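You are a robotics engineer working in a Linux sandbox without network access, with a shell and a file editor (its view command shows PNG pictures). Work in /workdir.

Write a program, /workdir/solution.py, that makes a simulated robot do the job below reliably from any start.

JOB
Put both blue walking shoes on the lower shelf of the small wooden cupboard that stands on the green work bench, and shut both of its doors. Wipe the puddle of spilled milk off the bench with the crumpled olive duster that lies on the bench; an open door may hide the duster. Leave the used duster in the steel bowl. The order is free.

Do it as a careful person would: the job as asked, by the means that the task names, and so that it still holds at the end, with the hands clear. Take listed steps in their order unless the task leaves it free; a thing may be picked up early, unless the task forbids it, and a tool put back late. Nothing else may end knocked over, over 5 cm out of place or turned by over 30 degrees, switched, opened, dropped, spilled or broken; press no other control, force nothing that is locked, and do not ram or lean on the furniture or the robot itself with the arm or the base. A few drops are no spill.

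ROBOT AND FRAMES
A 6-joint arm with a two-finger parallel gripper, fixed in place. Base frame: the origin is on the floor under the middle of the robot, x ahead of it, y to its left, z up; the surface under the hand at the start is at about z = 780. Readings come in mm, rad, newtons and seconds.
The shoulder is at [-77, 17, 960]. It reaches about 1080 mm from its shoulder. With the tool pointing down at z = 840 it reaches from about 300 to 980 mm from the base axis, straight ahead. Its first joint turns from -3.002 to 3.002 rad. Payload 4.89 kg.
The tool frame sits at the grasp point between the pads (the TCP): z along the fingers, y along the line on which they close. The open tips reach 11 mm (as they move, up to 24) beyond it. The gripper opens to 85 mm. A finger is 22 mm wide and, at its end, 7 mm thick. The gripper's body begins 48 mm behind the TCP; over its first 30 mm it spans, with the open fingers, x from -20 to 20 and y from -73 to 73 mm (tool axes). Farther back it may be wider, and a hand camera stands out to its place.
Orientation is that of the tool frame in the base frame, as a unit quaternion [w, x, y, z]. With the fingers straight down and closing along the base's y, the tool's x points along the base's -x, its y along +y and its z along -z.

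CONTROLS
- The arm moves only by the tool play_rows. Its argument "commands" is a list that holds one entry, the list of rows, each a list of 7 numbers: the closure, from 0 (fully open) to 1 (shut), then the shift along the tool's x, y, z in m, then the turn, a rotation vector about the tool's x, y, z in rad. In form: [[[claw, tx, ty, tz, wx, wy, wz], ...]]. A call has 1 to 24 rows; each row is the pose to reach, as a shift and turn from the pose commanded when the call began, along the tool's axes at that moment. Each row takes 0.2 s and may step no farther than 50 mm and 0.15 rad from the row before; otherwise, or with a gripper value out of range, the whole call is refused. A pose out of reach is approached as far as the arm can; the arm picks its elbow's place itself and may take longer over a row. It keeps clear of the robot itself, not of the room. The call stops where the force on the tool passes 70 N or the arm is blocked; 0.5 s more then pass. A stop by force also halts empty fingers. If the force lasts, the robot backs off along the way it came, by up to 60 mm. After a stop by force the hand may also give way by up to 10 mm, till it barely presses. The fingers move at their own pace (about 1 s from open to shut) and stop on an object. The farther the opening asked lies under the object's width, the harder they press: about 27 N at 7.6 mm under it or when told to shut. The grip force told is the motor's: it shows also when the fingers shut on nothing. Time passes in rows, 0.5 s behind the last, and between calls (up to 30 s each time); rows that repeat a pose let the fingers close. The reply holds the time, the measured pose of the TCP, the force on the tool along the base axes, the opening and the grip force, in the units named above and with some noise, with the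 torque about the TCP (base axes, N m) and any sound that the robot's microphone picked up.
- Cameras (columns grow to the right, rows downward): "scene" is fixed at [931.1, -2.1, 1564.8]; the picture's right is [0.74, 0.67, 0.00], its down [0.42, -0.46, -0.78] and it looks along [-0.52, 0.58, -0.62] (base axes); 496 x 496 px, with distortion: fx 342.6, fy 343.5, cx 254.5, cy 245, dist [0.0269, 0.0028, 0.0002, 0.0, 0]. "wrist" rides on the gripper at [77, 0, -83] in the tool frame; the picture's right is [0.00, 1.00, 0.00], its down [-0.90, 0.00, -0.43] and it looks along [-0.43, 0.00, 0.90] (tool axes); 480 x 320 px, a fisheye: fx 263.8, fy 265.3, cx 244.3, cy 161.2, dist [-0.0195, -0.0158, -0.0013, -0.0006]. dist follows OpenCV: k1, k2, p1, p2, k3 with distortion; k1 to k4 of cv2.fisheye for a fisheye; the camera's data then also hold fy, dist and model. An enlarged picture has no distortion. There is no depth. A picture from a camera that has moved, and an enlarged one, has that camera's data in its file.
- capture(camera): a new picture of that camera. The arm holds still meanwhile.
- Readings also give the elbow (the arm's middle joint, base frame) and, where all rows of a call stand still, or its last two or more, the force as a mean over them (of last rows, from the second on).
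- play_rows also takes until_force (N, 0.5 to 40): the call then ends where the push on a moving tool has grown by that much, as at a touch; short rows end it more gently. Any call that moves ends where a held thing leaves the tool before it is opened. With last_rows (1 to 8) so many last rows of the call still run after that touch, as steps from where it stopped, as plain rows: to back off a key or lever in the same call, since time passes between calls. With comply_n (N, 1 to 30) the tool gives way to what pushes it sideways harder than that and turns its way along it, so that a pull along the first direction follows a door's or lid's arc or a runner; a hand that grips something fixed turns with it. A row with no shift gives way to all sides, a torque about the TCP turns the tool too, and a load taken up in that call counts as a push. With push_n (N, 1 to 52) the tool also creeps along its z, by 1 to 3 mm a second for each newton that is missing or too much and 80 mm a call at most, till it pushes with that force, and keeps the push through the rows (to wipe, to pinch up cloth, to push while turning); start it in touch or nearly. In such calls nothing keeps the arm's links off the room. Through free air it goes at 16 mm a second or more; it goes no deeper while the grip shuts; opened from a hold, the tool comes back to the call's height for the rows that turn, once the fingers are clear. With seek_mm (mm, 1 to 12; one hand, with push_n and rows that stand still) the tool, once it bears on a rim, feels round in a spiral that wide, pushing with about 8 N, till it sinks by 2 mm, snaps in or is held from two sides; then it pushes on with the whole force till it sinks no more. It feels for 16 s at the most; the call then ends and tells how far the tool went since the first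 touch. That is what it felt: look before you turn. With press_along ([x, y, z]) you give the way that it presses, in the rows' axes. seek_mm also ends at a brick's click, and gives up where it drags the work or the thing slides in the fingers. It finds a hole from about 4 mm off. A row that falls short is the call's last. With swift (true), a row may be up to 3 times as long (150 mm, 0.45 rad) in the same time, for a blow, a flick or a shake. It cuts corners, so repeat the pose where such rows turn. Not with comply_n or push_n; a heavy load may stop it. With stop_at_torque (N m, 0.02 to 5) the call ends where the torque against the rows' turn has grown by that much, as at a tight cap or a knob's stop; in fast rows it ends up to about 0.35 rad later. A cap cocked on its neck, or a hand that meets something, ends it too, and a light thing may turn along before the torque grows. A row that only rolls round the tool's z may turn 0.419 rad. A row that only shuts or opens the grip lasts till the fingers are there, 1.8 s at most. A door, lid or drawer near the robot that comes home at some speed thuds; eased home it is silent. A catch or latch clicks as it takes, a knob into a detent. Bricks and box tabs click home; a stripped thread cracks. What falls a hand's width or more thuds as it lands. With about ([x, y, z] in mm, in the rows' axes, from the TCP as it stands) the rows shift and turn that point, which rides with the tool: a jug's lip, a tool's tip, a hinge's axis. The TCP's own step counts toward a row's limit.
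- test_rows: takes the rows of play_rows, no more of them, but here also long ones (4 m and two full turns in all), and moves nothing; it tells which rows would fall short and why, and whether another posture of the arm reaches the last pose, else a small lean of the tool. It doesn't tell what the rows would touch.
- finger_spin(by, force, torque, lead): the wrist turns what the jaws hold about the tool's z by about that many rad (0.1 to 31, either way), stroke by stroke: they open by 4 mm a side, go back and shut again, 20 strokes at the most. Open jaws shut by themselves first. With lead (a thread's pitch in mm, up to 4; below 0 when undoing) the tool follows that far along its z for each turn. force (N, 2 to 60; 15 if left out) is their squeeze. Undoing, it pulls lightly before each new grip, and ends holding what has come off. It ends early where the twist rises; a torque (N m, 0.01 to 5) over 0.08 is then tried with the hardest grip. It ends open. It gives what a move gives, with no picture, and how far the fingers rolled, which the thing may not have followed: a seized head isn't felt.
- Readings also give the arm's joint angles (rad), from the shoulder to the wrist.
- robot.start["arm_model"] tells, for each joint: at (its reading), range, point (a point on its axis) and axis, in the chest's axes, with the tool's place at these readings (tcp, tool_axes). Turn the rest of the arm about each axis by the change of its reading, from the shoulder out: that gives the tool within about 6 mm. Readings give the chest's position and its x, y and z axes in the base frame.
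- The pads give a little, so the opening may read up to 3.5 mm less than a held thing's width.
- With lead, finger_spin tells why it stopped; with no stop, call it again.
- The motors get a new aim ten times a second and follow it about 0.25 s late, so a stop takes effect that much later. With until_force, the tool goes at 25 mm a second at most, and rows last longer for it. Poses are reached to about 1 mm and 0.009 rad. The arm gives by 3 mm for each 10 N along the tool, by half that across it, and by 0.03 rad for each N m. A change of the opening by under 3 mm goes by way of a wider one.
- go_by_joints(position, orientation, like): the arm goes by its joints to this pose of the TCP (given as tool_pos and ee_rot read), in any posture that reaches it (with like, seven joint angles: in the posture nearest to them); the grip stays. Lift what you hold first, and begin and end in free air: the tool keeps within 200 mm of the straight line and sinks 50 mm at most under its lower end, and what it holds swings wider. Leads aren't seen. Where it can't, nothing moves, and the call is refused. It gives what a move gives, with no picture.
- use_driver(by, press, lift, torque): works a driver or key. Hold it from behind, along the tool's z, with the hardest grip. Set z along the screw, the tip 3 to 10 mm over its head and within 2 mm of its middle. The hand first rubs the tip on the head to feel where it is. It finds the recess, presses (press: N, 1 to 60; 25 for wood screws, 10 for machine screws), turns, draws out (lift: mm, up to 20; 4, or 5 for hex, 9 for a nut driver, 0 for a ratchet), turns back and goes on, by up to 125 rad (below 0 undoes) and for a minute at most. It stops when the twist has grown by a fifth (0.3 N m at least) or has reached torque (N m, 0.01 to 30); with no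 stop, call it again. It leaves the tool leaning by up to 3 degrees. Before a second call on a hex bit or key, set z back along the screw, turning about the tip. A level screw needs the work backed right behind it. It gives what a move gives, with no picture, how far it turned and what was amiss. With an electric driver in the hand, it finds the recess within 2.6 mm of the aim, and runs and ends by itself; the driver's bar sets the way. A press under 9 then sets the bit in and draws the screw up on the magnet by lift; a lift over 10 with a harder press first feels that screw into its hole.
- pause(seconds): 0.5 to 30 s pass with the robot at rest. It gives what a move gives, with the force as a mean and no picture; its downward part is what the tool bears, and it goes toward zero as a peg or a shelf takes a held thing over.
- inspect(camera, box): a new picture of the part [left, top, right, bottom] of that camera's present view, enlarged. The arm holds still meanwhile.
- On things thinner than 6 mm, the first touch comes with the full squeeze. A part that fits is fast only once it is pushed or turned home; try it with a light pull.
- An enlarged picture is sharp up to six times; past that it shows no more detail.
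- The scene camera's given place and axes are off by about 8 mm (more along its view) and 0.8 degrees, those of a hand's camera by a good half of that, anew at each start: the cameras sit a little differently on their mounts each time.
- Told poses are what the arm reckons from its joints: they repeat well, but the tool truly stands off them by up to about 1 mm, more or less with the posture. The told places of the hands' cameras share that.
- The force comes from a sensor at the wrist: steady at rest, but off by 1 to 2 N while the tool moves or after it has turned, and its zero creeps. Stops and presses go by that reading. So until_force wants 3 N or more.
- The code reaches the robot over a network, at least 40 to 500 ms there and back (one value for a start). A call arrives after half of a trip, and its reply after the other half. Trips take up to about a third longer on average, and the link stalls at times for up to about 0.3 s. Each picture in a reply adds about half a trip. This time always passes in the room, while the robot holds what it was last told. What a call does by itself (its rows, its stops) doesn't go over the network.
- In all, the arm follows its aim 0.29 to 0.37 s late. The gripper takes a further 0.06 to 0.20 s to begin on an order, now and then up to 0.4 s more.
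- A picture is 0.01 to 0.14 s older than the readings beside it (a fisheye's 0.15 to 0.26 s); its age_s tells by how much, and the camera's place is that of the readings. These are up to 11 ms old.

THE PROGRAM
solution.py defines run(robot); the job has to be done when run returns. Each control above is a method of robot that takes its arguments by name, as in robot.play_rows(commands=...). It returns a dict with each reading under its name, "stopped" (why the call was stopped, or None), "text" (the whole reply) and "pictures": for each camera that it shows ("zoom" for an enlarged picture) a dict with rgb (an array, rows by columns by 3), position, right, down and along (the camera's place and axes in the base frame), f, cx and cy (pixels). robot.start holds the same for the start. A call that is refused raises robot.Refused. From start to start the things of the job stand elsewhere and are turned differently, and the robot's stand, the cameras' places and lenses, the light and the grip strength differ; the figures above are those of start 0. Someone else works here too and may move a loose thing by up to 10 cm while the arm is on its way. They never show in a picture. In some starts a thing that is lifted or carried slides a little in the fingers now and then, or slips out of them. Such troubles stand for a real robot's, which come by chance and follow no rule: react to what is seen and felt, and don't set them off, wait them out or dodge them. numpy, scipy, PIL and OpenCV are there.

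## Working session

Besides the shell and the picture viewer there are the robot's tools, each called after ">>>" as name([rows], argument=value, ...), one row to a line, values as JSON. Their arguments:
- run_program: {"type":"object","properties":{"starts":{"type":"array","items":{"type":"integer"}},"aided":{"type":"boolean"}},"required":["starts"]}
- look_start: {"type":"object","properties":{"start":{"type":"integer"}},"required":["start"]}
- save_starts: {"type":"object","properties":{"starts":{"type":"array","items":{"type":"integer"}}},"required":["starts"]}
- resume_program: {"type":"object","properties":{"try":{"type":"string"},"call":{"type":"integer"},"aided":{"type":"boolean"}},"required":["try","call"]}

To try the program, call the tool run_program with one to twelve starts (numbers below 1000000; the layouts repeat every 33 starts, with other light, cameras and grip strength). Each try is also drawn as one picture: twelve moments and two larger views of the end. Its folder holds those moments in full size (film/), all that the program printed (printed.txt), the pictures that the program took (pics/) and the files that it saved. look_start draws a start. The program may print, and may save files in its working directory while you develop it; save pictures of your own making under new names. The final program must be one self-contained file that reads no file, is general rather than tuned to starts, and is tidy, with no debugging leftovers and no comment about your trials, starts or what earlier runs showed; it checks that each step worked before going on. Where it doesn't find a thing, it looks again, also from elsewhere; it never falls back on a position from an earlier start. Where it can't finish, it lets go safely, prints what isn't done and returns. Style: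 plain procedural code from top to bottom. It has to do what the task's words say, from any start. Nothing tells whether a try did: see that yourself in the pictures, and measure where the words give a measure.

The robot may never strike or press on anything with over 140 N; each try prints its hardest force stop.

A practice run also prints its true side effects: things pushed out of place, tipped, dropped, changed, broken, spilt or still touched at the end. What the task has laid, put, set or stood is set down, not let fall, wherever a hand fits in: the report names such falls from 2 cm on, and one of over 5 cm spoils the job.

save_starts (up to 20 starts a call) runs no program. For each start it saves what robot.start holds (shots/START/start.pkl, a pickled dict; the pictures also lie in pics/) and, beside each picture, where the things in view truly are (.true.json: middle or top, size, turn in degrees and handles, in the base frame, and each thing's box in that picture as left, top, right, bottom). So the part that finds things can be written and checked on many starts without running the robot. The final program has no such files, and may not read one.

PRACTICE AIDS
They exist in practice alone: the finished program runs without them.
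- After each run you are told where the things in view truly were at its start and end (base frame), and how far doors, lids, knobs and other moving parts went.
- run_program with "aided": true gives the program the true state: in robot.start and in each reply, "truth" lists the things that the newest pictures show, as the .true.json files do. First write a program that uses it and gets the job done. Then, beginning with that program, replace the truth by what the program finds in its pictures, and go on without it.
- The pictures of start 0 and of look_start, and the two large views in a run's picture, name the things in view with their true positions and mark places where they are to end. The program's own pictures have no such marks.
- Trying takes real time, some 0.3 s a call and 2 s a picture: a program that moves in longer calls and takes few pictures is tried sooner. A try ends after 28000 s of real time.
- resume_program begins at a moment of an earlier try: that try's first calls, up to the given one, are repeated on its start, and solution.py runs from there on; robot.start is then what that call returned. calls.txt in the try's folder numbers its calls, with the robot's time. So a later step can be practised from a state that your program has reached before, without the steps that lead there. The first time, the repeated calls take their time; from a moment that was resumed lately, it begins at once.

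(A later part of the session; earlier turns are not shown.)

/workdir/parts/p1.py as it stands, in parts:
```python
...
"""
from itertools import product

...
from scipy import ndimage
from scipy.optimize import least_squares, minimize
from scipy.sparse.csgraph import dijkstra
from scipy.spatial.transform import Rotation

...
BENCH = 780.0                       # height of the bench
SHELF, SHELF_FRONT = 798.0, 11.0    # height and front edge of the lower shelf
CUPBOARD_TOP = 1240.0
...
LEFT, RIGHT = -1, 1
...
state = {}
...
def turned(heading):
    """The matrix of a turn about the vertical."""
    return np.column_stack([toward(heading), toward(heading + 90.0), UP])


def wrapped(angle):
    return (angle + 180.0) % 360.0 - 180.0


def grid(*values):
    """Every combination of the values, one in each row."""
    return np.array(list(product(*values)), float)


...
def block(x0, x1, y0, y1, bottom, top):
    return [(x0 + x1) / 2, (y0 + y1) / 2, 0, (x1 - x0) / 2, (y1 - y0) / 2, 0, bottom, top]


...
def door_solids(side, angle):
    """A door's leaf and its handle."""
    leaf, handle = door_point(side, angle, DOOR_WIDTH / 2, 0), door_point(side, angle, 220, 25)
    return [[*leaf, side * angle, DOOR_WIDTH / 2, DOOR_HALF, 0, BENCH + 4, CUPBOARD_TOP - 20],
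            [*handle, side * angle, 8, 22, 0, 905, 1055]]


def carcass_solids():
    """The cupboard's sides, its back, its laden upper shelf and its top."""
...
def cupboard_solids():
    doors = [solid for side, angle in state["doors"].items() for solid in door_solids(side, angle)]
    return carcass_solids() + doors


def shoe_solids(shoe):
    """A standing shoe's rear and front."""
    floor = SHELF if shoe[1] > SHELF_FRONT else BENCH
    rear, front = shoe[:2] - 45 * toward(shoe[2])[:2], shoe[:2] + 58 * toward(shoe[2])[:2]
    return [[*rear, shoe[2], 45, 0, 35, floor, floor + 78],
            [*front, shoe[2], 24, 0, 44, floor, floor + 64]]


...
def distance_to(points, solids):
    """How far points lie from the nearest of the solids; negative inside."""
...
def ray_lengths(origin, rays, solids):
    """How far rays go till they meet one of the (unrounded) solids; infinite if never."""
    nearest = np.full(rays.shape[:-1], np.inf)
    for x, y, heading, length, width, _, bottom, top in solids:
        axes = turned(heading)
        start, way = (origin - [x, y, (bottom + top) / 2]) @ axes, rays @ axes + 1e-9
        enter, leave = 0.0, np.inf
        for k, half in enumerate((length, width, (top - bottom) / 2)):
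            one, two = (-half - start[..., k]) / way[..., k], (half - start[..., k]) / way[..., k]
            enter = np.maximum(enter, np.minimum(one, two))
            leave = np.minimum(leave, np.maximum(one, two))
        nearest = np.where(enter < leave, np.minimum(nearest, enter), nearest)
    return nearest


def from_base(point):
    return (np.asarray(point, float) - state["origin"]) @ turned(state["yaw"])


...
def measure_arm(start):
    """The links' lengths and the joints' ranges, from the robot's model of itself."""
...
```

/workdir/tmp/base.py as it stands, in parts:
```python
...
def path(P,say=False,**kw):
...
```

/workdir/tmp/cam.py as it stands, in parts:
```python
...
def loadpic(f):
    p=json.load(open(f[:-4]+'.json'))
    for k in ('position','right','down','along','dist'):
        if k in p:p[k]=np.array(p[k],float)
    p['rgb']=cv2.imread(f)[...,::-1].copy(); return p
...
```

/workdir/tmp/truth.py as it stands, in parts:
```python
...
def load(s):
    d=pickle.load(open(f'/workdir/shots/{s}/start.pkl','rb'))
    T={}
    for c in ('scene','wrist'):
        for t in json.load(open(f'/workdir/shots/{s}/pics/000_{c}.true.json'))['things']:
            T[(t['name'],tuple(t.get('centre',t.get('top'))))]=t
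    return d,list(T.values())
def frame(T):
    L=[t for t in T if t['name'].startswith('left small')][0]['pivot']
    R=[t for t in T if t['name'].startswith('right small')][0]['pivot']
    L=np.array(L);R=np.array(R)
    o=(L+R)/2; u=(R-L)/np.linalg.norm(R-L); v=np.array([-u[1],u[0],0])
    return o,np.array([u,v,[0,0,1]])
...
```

```bash
cd /workdir && cat > parts/p2a.py <<'E'


# ---------------------------------------------------------------- pictures

def pixel_rays(picture):
    """The unit ray of each pixel, in the camera's axes."""
    rows, columns = np.indices(picture["rgb"].shape[:2])
    x, y = (columns - picture["cx"]) / picture["f"], (rows - picture["cy"]) / picture["fy"]
    angles, fisheye = np.linspace(0, 1.3, 300), picture["model"] == "fisheye"
    plain = angles if fisheye else np.tan(angles)
    terms = [1, *picture["dist"][:4 if fisheye else 2]]
    radii = np.maximum.accumulate(plain * np.polyval(terms[::-1], plain ** 2))
    radius = np.hypot(x, y) + 1e-9
    angle = np.interp(radius, radii, angles)
    return np.dstack([x / radius * np.sin(angle), y / radius * np.sin(angle), np.cos(angle)])


def view_of(reading, camera):
    """A picture with its rays, and with masks that sort its pixels by colour.

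    Colours are told from the bench's green, which takes out the camera's cast."""
    picture = reading["pictures"][camera]
    logs = np.log(cv2.GaussianBlur(picture["rgb"].astype(np.float32), (0, 0), 0.9) + 8)
    light = logs[..., 1]
    red, blue = logs[..., 0] - light, logs[..., 2] - light
    if camera not in state["green"]:
        greenish = (red < 0.02) & (red + blue < -0.17) & (light < 5)
        state["green"][camera] = [np.median(part[greenish]) for part in (red, blue, light)] \
            if greenish.mean() > 0.03 else [-0.09, -0.19, 4.4]
    red, blue = red - state["green"][camera][0], blue - state["green"][camera][1]
    green = (red < 0.075) & (red + blue < 0.13) & (blue - red < 0.2) & (blue > -0.25)
    light = light - (np.median(light[green]) if green.mean() > 0.05 else state["green"][camera][2])
    free = np.ones(light.shape, bool)
    if camera == "wrist":
        gap = 0.85 * reading["width"] - 10 if reading["width"] > 60 else 0
        free[178:, abs(np.arange(light.shape[1]) - picture["cx"]) > gap] = False
    return {"picture": picture, "camera": camera, "rays": pixel_rays(picture), "free": free,
            "green": green, "blue": blue - red > 0.32, "dark": light < -0.55,
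            "wood": (red > 0.19) & (blue < 0.14) & (light < 0.6),
            "pale": (light > 0.45) & (blue > 0.03) & (blue - red < 0.2) & (red < 0.2),
            "olive": (red > 0.07) & (red < 0.26) & (blue < 0.06) & (blue > -0.2) & (light < 0.8),
            "tan": (red > 0.3) & (light > 0.2)}


def camera_of(view, mount=None):
    """A view's camera: its place and its axes, corrected for how the hand camera truly sits."""
    picture = view["picture"]
    axes = turned(state["yaw"]).T @ np.column_stack([picture[k] for k in ("right", "down", "along")])
    place = from_base(picture["position"])
    if view["camera"] == "wrist":
        mount = state["mount"] if mount is None else mount
        place, axes = place + axes @ mount[:3], axes @ Rotation.from_rotvec(mount[3:]).as_matrix()
    return place, axes


def rays_of(view, chosen):
    """The camera's place and the rays of the chosen pixels."""
    place, axes = camera_of(view)
    return place, view["rays"][chosen] @ axes.T


def thinned(mask, step):
    """A mask cut down to every so many rows and columns."""
    kept = np.zeros_like(mask)
    kept[::step, ::step] = mask[::step, ::step]
    return kept


def calibrate(views):
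    """Find how the hand camera sits on its mount, from features that several views share."""
    sift, features, pairs = cv2.SIFT_create(contrastThreshold=0.01), [], []
    for view in views:
        grey = cv2.cvtColor(view["picture"]["rgb"], cv2.COLOR_RGB2GRAY)
        points, marks = sift.detectAndCompute(grey, view["free"].astype(np.uint8))
        if len(points) > 10:
            at = np.array([point.pt[::-1] for point in points]).T
            rays = [ndimage.map_coordinates(view["rays"][..., k], at, order=1) for k in range(3)]
            features.append((view, np.column_stack(rays), marks))
    for (one, rays1, marks1), (two, rays2, marks2) in combinations(features, 2):
        matches = [(a.queryIdx, a.trainIdx) for a, b in cv2.BFMatcher().knnMatch(marks1, marks2, k=2)
                   if a.distance < 0.8 * b.distance]
        if matches and np.linalg.norm(camera_of(one)[0] - camera_of(two)[0]) > 30:
            first, second = np.array(matches).T
            pairs.append((one, rays1[first], two, rays2[second]))
    if not pairs:
        return
    likely = np.array([3, 3, 3, 0.005, 0.005, 0.005])

    def misses(mount):
        """By how many pixels the two rays of each feature miss each other."""
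        parts = []
        for one, rays1, two, rays2 in pairs:
            (place1, axes1), (place2, axes2) = camera_of(one, mount), camera_of(two, mount)
            a, b, line = rays1 @ axes1.T, rays2 @ axes2.T, place2 - place1
            spread = np.linalg.norm(np.hstack([np.cross(a, line), np.cross(b, line)]), axis=1)
            parts.append(one["picture"]["f"] * (np.cross(a, b) @ line) / spread)
        return np.concatenate(parts)

    for limit in (6, 2.5, 1.2):
        good = abs(misses(state["mount"])) < limit
        state["mount"] = likely * least_squares(lambda x: np.r_[2 * misses(x * likely)[good], x],
                                                state["mount"] / likely, loss="soft_l1").x


def outside(place, rays, corners):
    """By what angle rays pass outside the outline of a convex body; negative inside."""
    planes = ConvexHull(np.vstack([corners - place, np.zeros(3)])).equations
    return (rays @ planes[abs(planes[:, 3]) < 1e-6, :3].T).max(1, initial=-1)


def fit_outline(samples, outline, guess, scale, blurs):
    """Move a model till its outline parts the rays that show the thing from those that don't.

    A sample is (camera's place, rays, whether each shows the thing). Gives the model's
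    figures, and the share of its own and the thing's rays on which the two agree."""
    guess, scale = np.array(guess, float), np.array(scale, float)
    shown = np.concatenate([sample[2] for sample in samples])

    def beyond(change):
        return np.concatenate([outline(guess + change * scale, *sample[:2]) for sample in samples])

    change = np.zeros(len(guess))
    for blur in blurs:
        change = least_squares(lambda x: np.r_[expit(-beyond(x) / blur) - shown, 0.3 * x], change,
                               ftol=1e-3, max_nfev=20).x
    inside = beyond(change) < 0
    return guess + change * scale, (inside & shown).sum() / max((inside | shown).sum(), 1)


# ---------------------------------------------------------------- finding the cupboard

def corners_of(solid):
    x, y, heading, length, width, _, bottom, top = solid
    return grid((-length, length), (-width, width), (bottom, top)) @ turned(heading).T + [x, y, 0]


def cupboard_outline(figures, place, rays):
    """The outline of the cupboard's wood, for its shift, its turn and its doors' angles."""
    x, y, turn, left, right = figures
    place, rays = (place - [x, y, 0]) @ turned(turn), rays @ turned(turn)
    parts = [block(-280, 280, SHELF_FRONT, 390, BENCH, CUPBOARD_TOP), carcass_solids()[-1],
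             door_solids(LEFT, left)[0], door_solids(RIGHT, right)[0]]
    wood = np.min([outside(place, rays, corners_of(part)) for part in parts], 0)
    if place[2] < CUPBOARD_TOP + 5:
        return wood
    return np.maximum(wood, -outside(place, rays, corners_of(parts[1])[1::2]))


def move_frame(x, y, turn):
    state["origin"] = state["origin"] + turned(state["yaw"]) @ [x, y, 0]
    state["yaw"] += turn


def fit_cupboard(views, blurs, loose=1.0):
    """Refine the frame and the doors' angles. Tells how well the cupboard fits the views."""
    guess, samples = [0, 0, 0, state["doors"][LEFT], state["doors"][RIGHT]], []
    for view in views:
        known = view["free"] & (view["wood"] | view["green"] | view["pale"])
        chosen = thinned(known, 3 if min(blurs) < 0.005 else 5)
        place, rays = rays_of(view, chosen)
        beyond = cupboard_outline(guess, place, rays)
        near = (abs(beyond) < 5 * max(blurs)) | ((beyond < 0) & (np.arange(len(rays)) % 8 == 0))
        samples.append((place, rays[near], view["wood"][chosen][near]))
    figures, fit = fit_outline(samples, cupboard_outline, guess,
                               [20 * loose, 20 * loose, 2 * loose, 10, 10], blurs)
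    move_frame(*figures[:3])
    state["doors"] = {LEFT: figures[3], RIGHT: figures[4]}
    return fit


def search_cupboard(views):
    """Try every stand in front of an open cupboard, and take the frame that explains the views."""
    state.update(origin=np.zeros(3), yaw=0.0, doors={LEFT: 90.0, RIGHT: 90.0})
    stands = grid(np.arange(-900, 901, 60), np.arange(-1200, -599, 60), [0]).astype(np.float32)
    yaws = np.arange(-180, 180, 7.5)
    body = [block(-280, 280, 0, 390, BENCH, CUPBOARD_TOP), door_solids(LEFT, 90)[0],
            door_solids(RIGHT, 90)[0]]
    score = np.zeros((len(yaws), len(stands)))
    for view in views:
        chosen = thinned(view["free"], 16)
        wood, green, pale = (view[name][chosen] * 1.0 for name in ("wood", "green", "pale"))
        place, rays = rays_of(view, chosen)
        for k, yaw in enumerate(yaws):
            places = (stands + place @ turned(yaw))[:, None].astype(np.float32)
            ways = (rays @ turned(yaw)).astype(np.float32)
            length = ray_lengths(places, ways, body)
            hit = np.isfinite(length)
            on_top = hit & (place[2] + np.where(hit, length, 0) * ways[:, 2] > CUPBOARD_TOP - 1)
            y = places[..., 1] + ways[:, 1] * (BENCH - place[2]) / np.minimum(ways[:, 2], -1e-3)
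            on_bench = ~hit & (y > -400) & (y < 300)
            score[k] += ((hit & ~on_top) @ (wood - green - 0.4 * pale)
                         + (on_top | on_bench) @ (0.5 * green - 0.5 * wood - 0.3 * pale))
    k, n = np.unravel_index(score.argmax(), score.shape)
    state.update(yaw=yaws[k], origin=-turned(yaws[k]) @ stands[n])
    fit_cupboard(views, (0.04, 0.02), 3)
    return fit_cupboard(views, (0.015, 0.006))
E
cat > tmp/load.py <<'E'
import sys,time,glob,json; sys.path.insert(0,'/workdir/tmp')
import truth,cam
for f in sorted(glob.glob('/workdir/parts/p*.py')): exec(compile(open(f).read(),f,'exec'))
np.set_printoptions(precision=1,suppress=True,linewidth=200)
def fresh(d):
    state.clear(); state.update(origin=np.zeros(3),yaw=0.,arm=measure_arm(d),doors={},bench_front=-550.,random=np.random.default_rng(0),reading=d,opening=85,green={},mount=np.zeros(6),bowl=None,shoes=[],litter=[])
def true_frame(s):
    d,T=truth.load(s); o,A=truth.frame(T); return d,T,o,np.degrees(np.arctan2(A[0,1],A[0,0]))
def file_view(f,width=85):
    c='wrist' if 'wrist' in f else 'scene'
    return view_of({'pictures':{c:cam.loadpic(f)},'width':width},c)
def paint(v):
    im=np.zeros(v['free'].shape+(3,),np.uint8)+60
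    for k,c in (('dark',(0,0,0)),('green',(0,130,0)),('olive',(200,200,0)),('wood',(140,60,0)),('pale',(255,255,255)),('blue',(0,0,255)),('tan',(255,120,160))): im[v[k]]=c
    im[~v['free']]//=2
    return im
E
python3 - <<'E'
import re
s=open('/workdir/parts/p1.py').read()
s=s.replace("from itertools import product","from itertools import combinations, product")
s=s.replace("from scipy.optimize import least_squares, minimize","from scipy.optimize import least_squares")
s=s.replace("from scipy.spatial.transform import Rotation","from scipy.spatial import ConvexHull\nfrom scipy.spatial.transform import Rotation\nfrom scipy.special import expit")
s=s.replace("""        start, way = (origin - [x, y, (bottom + top) / 2]) @ axes, rays @ axes + 1e-9
""","""        start = ((origin - [x, y, (bottom + top) / 2]) @ axes).astype(np.float32)
        way = (rays @ axes + 1e-9).astype(np.float32)
""").replace("nearest = np.full(rays.shape[:-1], np.inf)","nearest = np.full(rays.shape[:-1], np.inf, np.float32)")
open('/workdir/parts/p1.py','w').write(s)
E
cat > tmp/t1.py <<'E'
exec(open('/workdir/tmp/load.py').read())
for s in map(int,sys.argv[1:]):
    d,T,o,yaw=true_frame(s); fresh(d); t=time.time()
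    V=[view_of(d,c) for c in('scene','wrist')]
    fit=search_cupboard(V)
    print(s,'err',from_base(o)[:2],round(wrapped(state['yaw']-yaw),1),np.array(list(state['doors'].values())),'fit %.2f  %.1fs'%(fit,time.time()-t),flush=True)
E
export OMP_NUM_THREADS=1 OPENBLAS_NUM_THREADS=1; python3 tmp/t1.py $(seq 0 19) > tmp/pa.txt & python3 tmp/t1.py $(seq 20 39) > tmp/pb.txt; wait; cat tmp/pa.txt tmp/pb.txt
```

```text
0 err [ 0.9 -1. ] 2.8 [99.5 77. ] fit 0.91  0.9s
1 err [  9.5 -15.2] -1.4 [93.8 83.5] fit 0.90  0.9s
2 err [-30.2  -7.2] 1.2 [101.7  76.2] fit 0.90  0.9s
3 err [38.4  6.6] -0.8 [83.6 88.7] fit 0.88  0.9s
4 err [ -6.7 -10.1] 2.5 [96.7 76.2] fit 0.86  0.9s
5 err [ -4.8 -13.3] 0.5 [96.9 81.6] fit 0.94  0.9s
6 err [22.1  4.2] -1.0 [91.4 83.3] fit 0.93  0.9s
7 err [ 2.4 -5.1] -1.1 [93.2 81.5] fit 0.97  0.9s
8 err [  7.5 -20.6] 0.2 [94.5 82.7] fit 0.94  1.1s
9 err [ 1.4 14.1] -0.5 [94.4 80.4] fit 0.95  0.9s
10 err [23.6  0.7] 0.4 [94.2 81.7] fit 0.93  1.1s
11 err [ 8.5 -4.2] -2.3 [89.6 78.7] fit 0.86  0.9s
12 err [ 1.2 16. ] 1.1 [96.  77.3] fit 0.93  0.9s
13 err [  1.3 -10.6] -0.1 [92.8 79.8] fit 0.95  0.9s
14 err [13.8 10.5] 0.3 [93.6 80.5] fit 0.92  0.9s
15 err [7.3 3. ] 0.0 [95.8 79.8] fit 0.85  0.9s
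16 err [6.7 3.2] -0.6 [95. 81.] fit 0.94  1.0s
17 err [14.9 -5. ] 0.9 [93.4 84.4] fit 0.91  0.9s
18 err [-4.2  0.7] -0.3 [94.8 79.1] fit 0.94  0.9s
19 err [5.1 7.7] 0.4 [94.2 81.6] fit 0.85  0.9s
20 err [12.6 16.5] -0.3 [90.7 79.9] fit 0.94  0.9s
21 err [-43.5  -0.2] 0.5 [104.7  83.9] fit 0.91  0.9s
22 err [19.  -2.8] -0.8 [121.   81.5] fit 0.90  1.8s
23 err [6.8 8.5] -0.9 [91.8 81.8] fit 0.94  1.0s
24 err [10.6 -0.9] 0.3 [94.8 82.7] fit 0.94  1.0s
25 err [-7.7 -1.5] -0.0 [96.5 79.3] fit 0.91  1.1s
26 err [ 9.  -7.7] 0.9 [93.9 78.4] fit 0.96  0.9s
27 err [ 1.3 -0.6] 0.5 [94.3 80.6] fit 0.91  1.3s
28 err [  4.6 -11. ] -2.1 [96.4 84.5] fit 0.91  1.0s
29 err [ 7.3 -8.5] 0.8 [96. 76.] fit 0.94  1.0s
30 err [-0.3 -3.6] -0.5 [95.6 79.3] fit 0.93  0.9s
31 err [-19.    1.9] 1.7 [124.   76.5] fit 0.81  1.0s
32 err [-18.2 -13.4] 1.5 [100.7  74.4] fit 0.88  1.0s
33 err [-7.4 -7.8] 0.5 [97.8 78.2] fit 0.95  0.9s
34 err [ -6.5 -39.7] -1.1 [97.3 82.4] fit 0.90  0.9s
35 err [  1.6 -16.7] 0.3 [97.3 84.2] fit 0.87  1.0s
36 err [  0.8 -13.9] 0.4 [94.9 73.9] fit 0.94  0.9s
37 err [ 4.6 -4.2] 5.1 [103.3  67.1] fit 0.86  1.0s
38 err [11.6 -7.2] 1.2 [95.2 81.9] fit 0.92  1.0s
39 err [ 5.5 -4.8] -0.7 [93.8 82.5] fit 0.93  1.0s
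```

```bash
cd /workdir && cat > tmp/t2.py <<'E'
exec(open('/workdir/tmp/load.py').read())
d,T,o,yaw=true_frame(3); fresh(d)
V=[view_of(d,c) for c in('scene','wrist')]; search_cupboard(V)
F=sorted(glob.glob('runs/004_start3/pics/*wrist.png')); W=[file_view(f) for f in F]
t=time.time(); calibrate(W[:5]); print(state['mount'][:3],np.degrees(state['mount'][3:]).round(2),time.time()-t)
for b in ((0.04,0.015),(0.008,0.003),(0.003,)):
    t=time.time(); fit=fit_cupboard(W[:5],b)
    print('err',from_base(o)[:2],round(wrapped(state['yaw']-yaw),2),np.array(list(state['doors'].values())),'fit %.2f  %.1fs'%(fit,time.time()-t))
ims=[]
for v in W[:12]:
    im=paint(v); p,r=rays_of(v,np.ones((320,480),bool)); m=(cupboard_outline([0,0,0,state['doors'][-1],state['doors'][1]],p,r)<0).reshape(320,480).astype(np.uint8)
    cv2.drawContours(im,cv2.findContours(m,cv2.RETR_LIST,cv2.CHAIN_APPROX_NONE)[0],-1,(255,0,0),1); ims.append(im)
cv2.imwrite('tmp/a.png',np.vstack([np.hstack(ims[i:i+4]) for i in (0,4,8)])[...,::-1])
E
python3 tmp/t2.py
```

```text
[ 2.7  1.5 -1.5] [ 0.   0.6 -0.9] 0.5761651992797852
err [6.  4.8] 0.06 [93.6 80.6] fit 0.95  0.3s
err [2.3 4.2] 0.03 [94.2 79.8] fit 0.94  0.2s
err [2.3 4.1] 0.04 [94.2 79.8] fit 0.94  0.1s
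```

View /workdir/tmp/a.png

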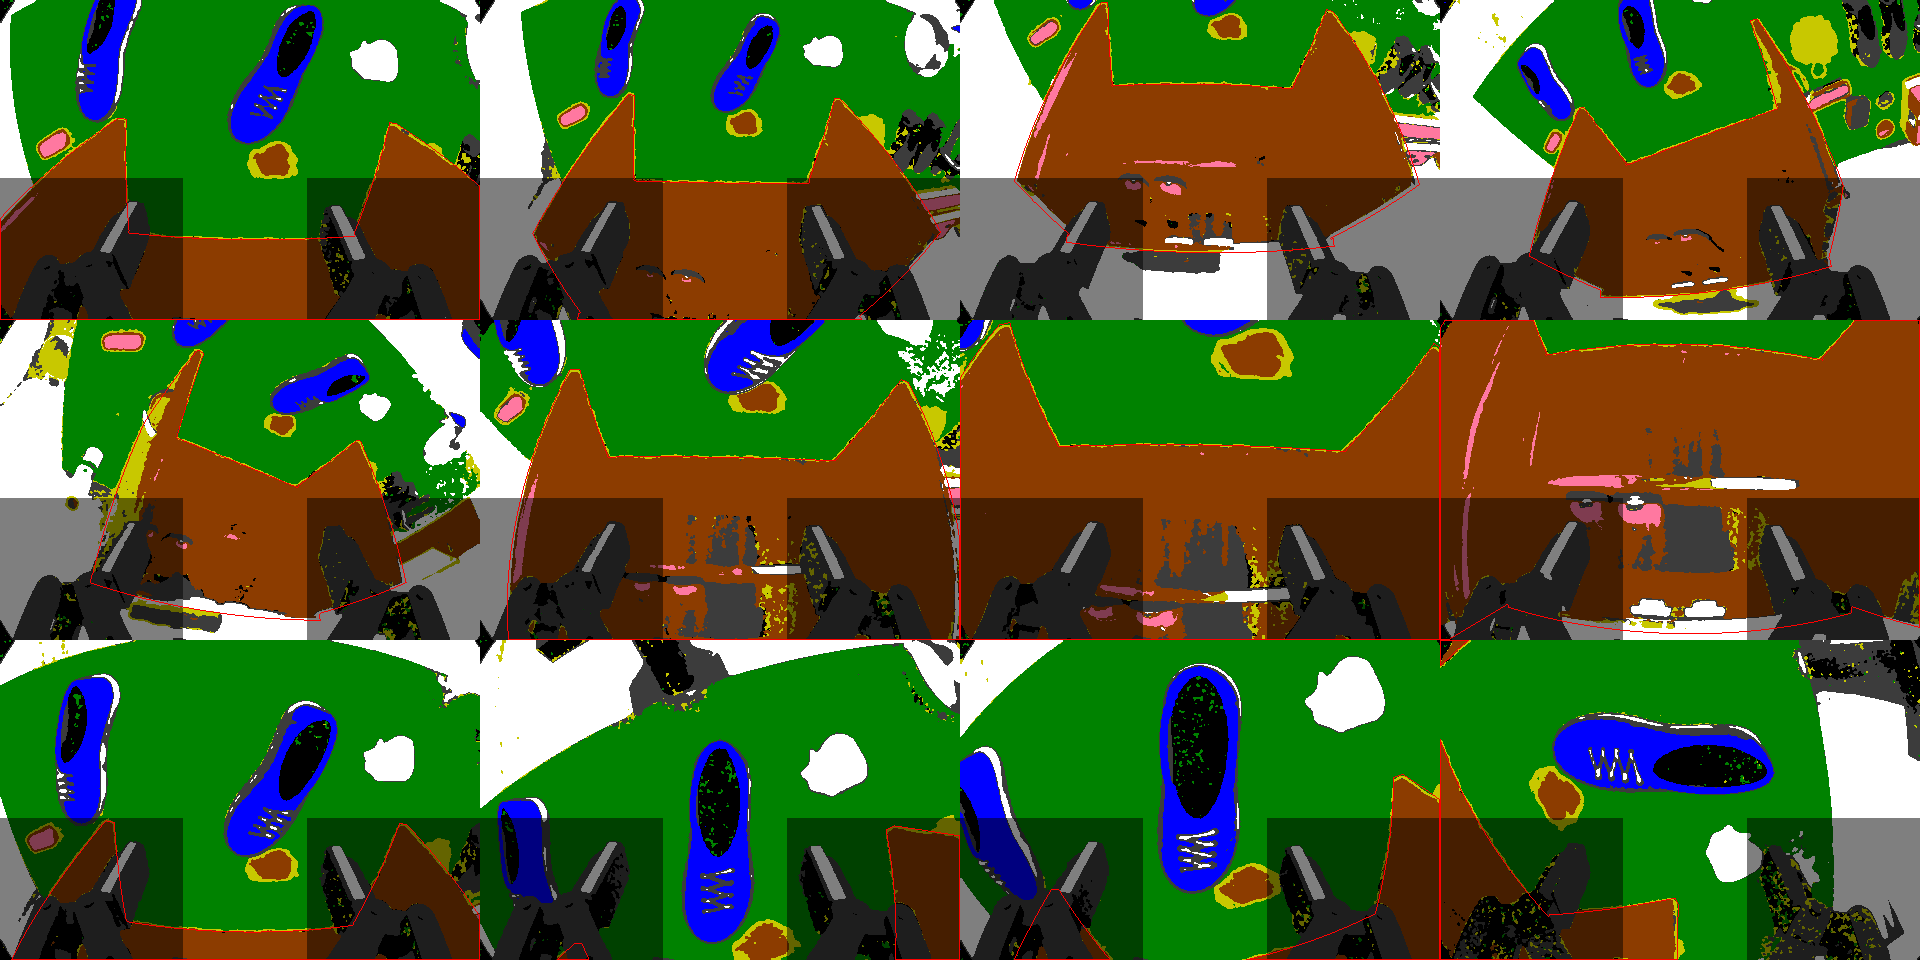

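```bash
cd /workdir && cat > tmp/t3.py <<'E'
exec(open('/workdir/tmp/load.py').read())
d,T,o,yaw=true_frame(3); fresh(d); view_of(d,'wrist')
state.update(origin=o,yaw=yaw,doors={-1:95.,1:80.},mount=np.load('tmp/fix3.npy'))
shoes=[np.r_[from_base(t['centre'])[:2],wrapped(t['yaw']-yaw)] for t in T if t['name']=='walking shoe']
F=sorted(glob.glob('runs/004_start3/pics/*wrist.png'))[:13]; W=[file_view(f) for f in F]
REAR=np.array([(-125,0,0),(-117,19,0),(-95,32,0),(-55,34,0),(10,35,0),(-124,8,40),(-105,27,40),(-40,32,45),(-119,6,78),(-98,24,75),(-45,28,68),(12,6,70)],float)
FRONT=np.array([(-5,33,0),(40,44,0),(75,42,0),(105,29,4),(125,6,8),(45,42,25),(100,28,30),(120,5,30),(35,28,52),(10,6,70),(60,10,58),(95,10,45)],float)
HOLE=np.array([(-114,5,77),(-100,17,75),(-70,24,70),(-35,22,67),(-8,13,67),(3,3,68)],float)
def mirror(P): return np.vstack([P,P*[1,-1,1]])
def outl(x,place,rays):
    P=x.reshape(-1,3); r,f,h=P[:12],P[12:24],P[24:]
    return np.maximum(np.minimum(outside(place,rays,mirror(r)),outside(place,rays,mirror(f))),-outside(place,rays,mirror(h)))
x0=np.vstack([REAR,FRONT,HOLE]).ravel()
S=[]
def labels(v):
    near=cv2.dilate(v['blue'].astype(np.uint8),cv2.getStructuringElement(cv2.MORPH_ELLIPSE,(21,21)))>0
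    back=v['green']|v['wood']|v['olive']|v['dark']
    ins=v['blue']|(near&~back); return ins,(ins|back)&v['free']
for v in W:
    ins,known=labels(v)
    for sh in shoes:
        p,r=rays_of(v,known); hid=ray_lengths(p,r,cupboard_solids())<np.linalg.norm(p-[*sh[:2],820])-60
        A=turned(sh[2]); p=(p-[*sh[:2],BENCH])@A; r=r@A
        b=outl(x0,p,r); k=(abs(b)<0.035)&~hid&(np.arange(len(b))%2==0)
        if k.sum()>200: S.append((p,r[k],ins[known][k]))
print(len(S),sum(len(s[1]) for s in S))
x=x0
for blur in (0.01,0.004):
    x=least_squares(lambda x:np.r_[np.concatenate([expit(-outl(x,p,r)/blur)-i for p,r,i in S]),0.25*(x-x0)],x,diff_step=None,x_scale=1,max_nfev=25).x
P=x.reshape(-1,3).round().astype(int)
for n,Q in (('rear',P[:12]),('front',P[12:24]),('hole',P[24:])): print(n,[tuple(map(int,q)) for q in Q])
ims=[]
for v in [W[i] for i in (0,3,4,5,8,9,10,11,12)]:
    im=v['picture']['rgb'].copy()
    for sh in shoes:
        p,r=rays_of(v,np.ones((320,480),bool));A=turned(sh[2]); m=(outl(x,(p-[*sh[:2],BENCH])@A,r@A)<0).reshape(320,480).astype(np.uint8)
        cv2.drawContours(im,cv2.findContours(m,cv2.RETR_LIST,cv2.CHAIN_APPROX_NONE)[0],-1,(255,0,0),1)
    ims.append(im)
cv2.imwrite('tmp/a.png',np.vstack([np.hstack(ims[i:i+3]) for i in (0,3,6)])[...,::-1])
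E
time python3 tmp/t3.py
```

```text
22 59152
rear [(-128, 0, 2), (-122, 21, 4), (-99, 35, 10), (-55, 30, 6), (12, 30, 7), (-125, 11, 39), (-109, 28, 40), (-42, 35, 45), (-120, 9, 81), (-98, 26, 72), (-45, 30, 66), (13, 22, 73)]
front [(-12, 37, 13), (41, 45, 6), (78, 46, 8), (111, 36, 9), (128, 17, 15), (36, 44, 34), (98, 31, 32), (119, 8, 34), (35, 31, 55), (10, 9, 74), (60, 10, 58), (97, 13, 49)]
hole [(-113, 5, 78), (-98, 15, 74), (-72, 21, 66), (-35, 19, 68), (-13, 10, 72), (-7, 3, 75)]
real	1m8.955s
user	1m19.284s
sys	0m2.839s
```

View /workdir/tmp/a.png

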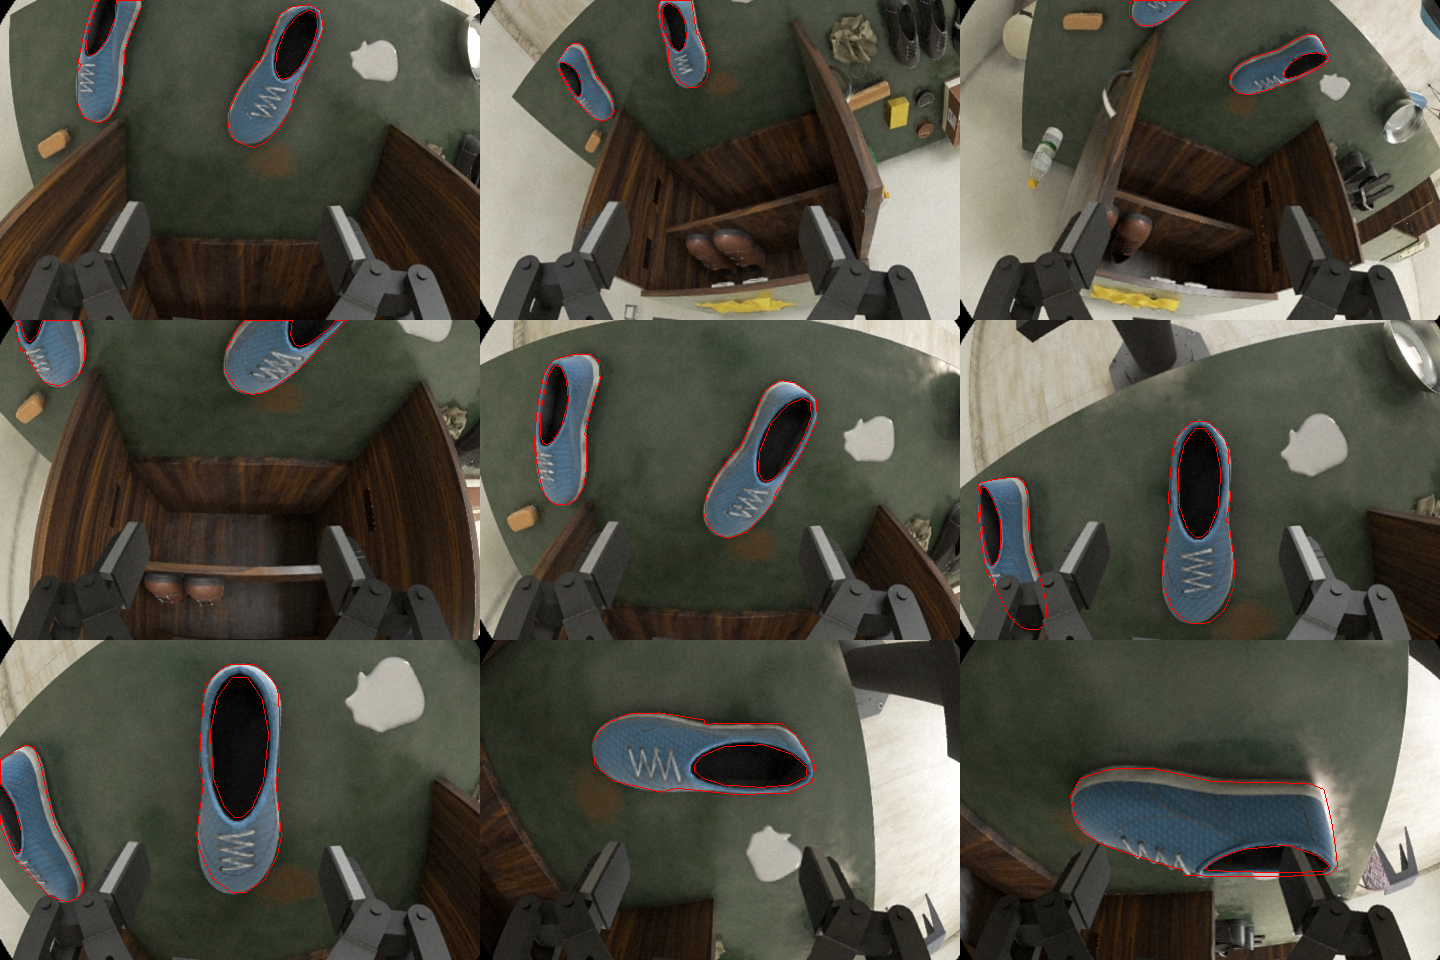

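```bash
cd /workdir && cat > parts/p2b.py <<'E'


# ---------------------------------------------------------------- finding things on the bench

CELL = 5.0
CELLS = np.dstack(np.meshgrid(np.arange(-900, 700, CELL), np.arange(-750, 400, CELL))) + CELL / 2

# The corners, on one side of its middle line, of a shoe's rear, its front and its opening.
SHOE_PARTS = [np.vstack([side, np.multiply(side, [1, -1, 1])]) for side in (
    [(-128, 0, 2), (-122, 21, 4), (-99, 35, 10), (-55, 30, 6), (12, 30, 7), (-125, 11, 39),
     (-109, 28, 40), (-42, 35, 45), (-120, 9, 81), (-98, 26, 72), (-45, 30, 66), (13, 22, 73)],
    [(-12, 37, 13), (41, 45, 6), (78, 46, 8), (111, 36, 9), (128, 17, 15), (36, 44, 34),
     (98, 31, 32), (119, 8, 34), (35, 31, 55), (10, 9, 74), (60, 10, 58), (97, 13, 49)],
    [(-113, 5, 78), (-98, 15, 74), (-72, 21, 66), (-35, 19, 68), (-13, 10, 72), (-7, 3, 75)])]


def disc(across):
    return cv2.getStructuringElement(cv2.MORPH_ELLIPSE, (int(across) | 1,) * 2)


def top_view(views, masks, height):
    """Masks laid on a level plane: the share of each cell that they cover, and the cells seen."""
    sums = np.zeros((2, *CELLS.shape[:2]))
    for view, mask in zip(views, masks):
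        place, rays = rays_of(view, view["free"])
        length = (height - place[2]) / np.minimum(rays[:, 2], -1e-3)
        good = (rays[:, 2] < -0.4) & (length > 0) & (ray_lengths(place, rays, cupboard_solids()) > length)
        column, row = ((place[:2] + length[:, None] * rays[:, :2] - CELLS[0, 0]) / CELL).round().T
        good &= (row >= 0) & (row < CELLS.shape[0]) & (column >= 0) & (column < CELLS.shape[1])
        cells = row[good].astype(int), column[good].astype(int)
        np.add.at(sums[0], cells, mask[view["free"]][good])
        np.add.at(sums[1], cells, 1)
    covered, seen = ndimage.gaussian_filter(sums, (0, 0.7, 0.7))
    return covered / np.maximum(seen, 0.03), seen > 0.03


def cells_near(solids, reach):
    """The cells that lie within reach of solids that stand on the bench."""
    if not solids:
        return np.zeros(CELLS.shape[:2], bool)
    return distance_to(np.dstack([CELLS, np.full(CELLS.shape[:2], SHELF + 10)]), solids) < reach


def bare_bench():
    """The cells of the bench in front of the cupboard that no shoe or door stands on."""
    taken = cupboard_solids() + [solid for shoe in state["shoes"] for solid in shoe_solids(shoe)]
    return (CELLS[..., 1] > state["bench_front"] + 8) & (CELLS[..., 1] < 0) & ~cells_near(taken, 18)


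def patches(mask, narrowest):
    """The connected patches of a top view that are at least so wide, the largest first."""
    opened = cv2.morphologyEx(mask.astype(np.uint8), cv2.MORPH_OPEN, disc(narrowest / CELL))
    labels, count = ndimage.label(opened)
    return sorted((labels == k + 1 for k in range(count)), key=np.sum, reverse=True)


def area_of(patch):
    return patch.sum() * CELL ** 2


def find_bench_front(views):
    green, seen = top_view(views, [view["green"] for view in views], BENCH)
    middle = abs(CELLS[0, :, 0]) < 450
    rows = green[:, middle].sum(1) > 0.25 * np.maximum(seen[:, middle].sum(1), 20)
    ys = CELLS[:, 0, 1]
    return ys[~rows & (ys < -DOOR_WIDTH)].max(initial=ys[0]) + CELL / 2


def find_litter(views):
    """Solids round the other things on the bench: low ones for the bright, tall for the dark."""
    solids, bare = [], bare_bench()
    for top, masks in ((45, [view["pale"] | view["tan"] for view in views]),
                       (80, [~(view["pale"] | view["wood"] | view["green"] | view["blue"])
                             for view in views])):
        for patch in patches((top_view(views, masks, BENCH + top / 3)[0] > 0.5) & bare, 20):
            (x, y), (length, width), heading = cv2.minAreaRect(CELLS[patch].astype(np.float32))
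            rounding = min(length, width) / 3
            solids.append([x, y, heading, length / 2 - rounding, width / 2 - rounding, rounding + CELL,
                           BENCH, BENCH + top])
    return solids


def find_bowl(views):
    """The middle of the round, bright thing of the bowl's size, or None."""
    other, seen = top_view(views, [~view["green"] for view in views], BOWL_RIM)
    pale = top_view(views, [view["pale"] for view in views], BOWL_RIM)[0]
    radius = np.hypot(*np.mgrid[-24:25, -24:25]) * CELL
    inner, rim, ring = (zone / zone.sum() for zone in (
        radius < 60, abs(radius - BOWL_RADIUS + 12) < 10, abs(radius - BOWL_RADIUS - 16) < 12))
    score = (cv2.filter2D(other, -1, rim) + cv2.filter2D(seen - other, -1, ring)
             + np.minimum(cv2.filter2D(pale, -1, inner), 0.5))
    score[~bare_bench()] = 0
    return CELLS.reshape(-1, 2)[score.argmax()] if score.max() > 1.75 else None


def loose_cells():
    """The bare bench without the bowl."""
    if state["bowl"] is None:
        return bare_bench()
    return bare_bench() & (np.linalg.norm(CELLS - state["bowl"], axis=2) > BOWL_RADIUS + 8)


def find_puddle(views):
    """The cells of the white patch that has the green bench all round it, or None."""
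    pale = top_view(views, [view["pale"] & ~view["green"] for view in views], BENCH)[0]
    green = top_view(views, [view["green"] for view in views], BENCH)[0]
    for patch in patches((pale > 0.6) & loose_cells(), 30):
        around = ndimage.binary_dilation(patch, disc(9)) & ~ndimage.binary_dilation(patch, disc(5))
        if 1500 < area_of(patch) < 20000 and green[around].mean() > 0.65:
            return CELLS[patch]
    return None


def find_duster(views):
    """The middle of the largest olive patch, or None."""
    olive = top_view(views, [view["olive"] for view in views], BENCH + 20)[0]
    for patch in patches((olive > 0.5) & loose_cells(), 35):
        if area_of(patch) > 4500:
            return CELLS[patch].mean(0)
    return None


def shoe_floor(shoe):
    """The height of a shoe's sole, which rises as the shoe gets onto the shelf."""
    return np.interp(shoe[1], [SHELF_FRONT - 110, SHELF_FRONT], [BENCH, SHELF])


def shoe_outline(shoe, place, rays):
    axes = turned(shoe[2])
    place, rays = (place - [*shoe[:2], shoe_floor(shoe)]) @ axes, rays @ axes
    rear, front, opening = (outside(place, rays, part) for part in SHOE_PARTS)
    return np.maximum(np.minimum(rear, front), -opening)


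def fit_shoe(views, guess, others, blurs):
    """Fit a shoe to the views. Gives its place and how well it fits."""
    samples = []
    for view in views:
        ground = view["green"] | view["wood"] | view["olive"] | view["dark"]
        shown = view["blue"] | (cv2.dilate(view["blue"].astype(np.uint8), disc(21)) > 0) & ~ground
        far = np.linalg.norm(camera_of(view)[0] - [*guess[:2], BENCH + 40])
        chosen = thinned(view["free"] & (shown | ground), 2 if far > 300 else 3)
        place, rays = rays_of(view, chosen)
        length = ray_lengths(place, rays, cupboard_solids()).clip(0, 5000)
        hidden = (length < far - 60) | (length < far + 200) & (place[2] + length * rays[:, 2] > 885)
        near = (shoe_outline(guess, place, rays) < 0.02 + 3 * max(blurs)) & ~hidden
        for other in others:
            near &= shoe_outline(other, place, rays) > 0.008
        samples.append((place, rays[near], shown[chosen][near]))
    if sum(sample[2].sum() for sample in samples) < 80:
        return np.array(guess, float), 0.0
    return fit_outline(samples, shoe_outline, guess, [15, 15, 8], blurs)


def find_shoes(views):
    """The blue shoes that the views show, two at the most."""
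    blue = top_view(views, [view["blue"] for view in views], BENCH + 55)[0]
    blue[(CELLS[..., 1] < state["bench_front"] - 60) | (abs(CELLS[..., 0]) > 600)] = 0
    around = np.dstack([*np.mgrid[-28:29, -28:29][::-1] * CELL, np.full((57, 57), BENCH + 35)])
    headings, shoes = np.arange(0, 180, 15.0), []
    gaps = [distance_to(around, shoe_solids(np.array([0, 0, heading]))) for heading in headings]
    for _ in range(4):
        score = np.array([cv2.filter2D(blue, -1, ((gap < 0) - 0.3 * (gap < 20)) / (gap < 0).sum())
                          for gap in gaps])
        k, row, column = np.unravel_index(score.argmax(), score.shape)
        if score.max() < 0.1 or len(shoes) == 2:
            break
        guesses = [np.array([*CELLS[row, column], headings[k] + flip]) for flip in (0, 180)]
        rough = [fit_shoe(views, guess, shoes, (0.03, 0.012))[0] for guess in guesses]
        shoe, fit = max((fit_shoe(views, one, shoes, (0.012, 0.004)) for one in rough),
                        key=lambda fitted: fitted[1])
        if fit > 0.7:
            shoes.append(shoe)
        blue[cells_near(shoe_solids(shoe if fit > 0.7 else guesses[0]), 12)] = 0
    return shoes
E
cat > tmp/t4.py <<'E'
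exec(open('/workdir/tmp/load.py').read())
d,T,o,yaw=true_frame(3); fresh(d); view_of(d,'wrist')
state.update(origin=o,yaw=yaw,doors={-1:95.,1:80.},mount=np.load('tmp/fix3.npy'))
shoes=[np.r_[from_base(t['centre'])[:2],wrapped(t['yaw']-yaw)] for t in T if t['name']=='walking shoe']
print(shoes,[(t['name'],from_base(t['centre'])) for t in T if 'bowl' in t['name'] or 'duster' in t['name']])
F=sorted(glob.glob('runs/004_start3/pics/*wrist.png'))[:13]; W=[file_view(f) for f in F]
t=time.time(); V=W[:5]
state['bench_front']=find_bench_front(V); print(state['bench_front'],time.time()-t)
state['shoes']=find_shoes(V); print(state['shoes'],time.time()-t)
state['bowl']=find_bowl(V); print(state['bowl'],time.time()-t)
p=find_puddle(V); print(p.mean(0),len(p)*25,find_duster(V),time.time()-t)
print(np.array(find_litter(V)),time.time()-t)
for v in W:
    S=find_shoes([v]); print([(s-min(shoes,key=lambda q:np.linalg.norm(q[:2]-s[:2])),round(fit_shoe([v],s,[],(0.004,))[1],2)) for s in S])
E
time python3 tmp/t4.py
```

```text
[array([ -51., -339.,   68.]), array([ 239., -387.,   68.])] [('olive duster', array([-414., -168.,  793.])), ('steel water bowl', array([-504., -471.,  813.]))]
-550.0 0.10991549491882324
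[array([ 238.8, -387.5,   68.7]), array([ -50.9, -340.5,   67.2])] 1.6318247318267822
[-502.5 -472.5] 1.894437551498413
[-240.8 -384.9] 5800 [-410.5 -170.7] 2.2901954650878906
[[ 612.5 -270.    90.   210.8   28.3   61.7  780.   825. ]
 [-546.2 -459.2   56.3   21.    55.7   47.1  780.   825. ]
 [-230.  -387.5   90.    11.7   24.2   28.3  780.   825. ]
 [-672.5 -505.    90.    10.8   13.3   26.7  780.   825. ]
 [ 409.5 -218.5   18.4   35.3    5.3   15.5  780.   825. ]
 [ 559.   -15.5   26.6   11.9    4.1   13.2  780.   825. ]
 [-700.  -145.    90.    44.2  109.2   93.3  780.   860. ]
 [-411.5 -174.5   71.6   21.1   21.1   47.2  780.   860. ]
 [-594.4 -510.1   76.     8.3   24.7   21.6  780.   860. ]
 [ 558.   -74.    63.4   30.2    7.8   20.7  780.   860. ]
 [-810.  -520.    90.     5.8    5.8   16.7  780.   860. ]
 [-882.5 -527.5   90.     3.3    8.3   11.7  780.   860. ]
 [-585.  -430.    63.4    3.4   12.3   11.7  780.   860. ]] 2.537630319595337
[(array([-0.1, -1. , -0.2]), np.float64(0.94)), (array([-0.1, -1.3, -0.7]), np.float64(0.93))]
[(array([ 0.4, -1.2,  0.9]), np.float64(0.92)), (array([ 0.8, -1.1, -1. ]), np.float64(0.91))]
[(array([-2.5, -0.6, -3. ]), np.float64(0.97))]
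[(array([-0.5,  0.2,  0.2]), np.float64(0.88)), (array([ 0.2, -3.1, -2.2]), np.float64(0.84))]
[(array([-0.4, -1.2,  0.1]), np.float64(0.92)), (array([ 2.3, -1.9,  5.7]), np.float64(0.97))]
[(array([-0.4,  0.6,  1. ]), np.float64(0.93)), (array([1.4, 1.1, 0.1]), np.float64(0.98))]
[]
[]
[(array([-0.4,  0.3,  0.3]), np.float64(0.94)), (array([ 0.3,  0.1, -0.2]), np.float64(0.95))]
[(array([ 0.6, -0.8, -0.9]), np.float64(0.91)), (array([ 52.7, -91.1, 104. ]), np.float64(0.86))]
[(array([  40.7, -110.8,   77.5]), np.float64(0.8)), (array([ 1. , -0.1, -1. ]), np.float64(0.92))]
[(array([-0.1,  0.7,  0. ]), np.float64(0.94))]
[(array([-1.9, -1.8, -0.3]), np.float64(0.95))]
real	0m8.646s
user	0m15.579s
sys	0m0.148s
```

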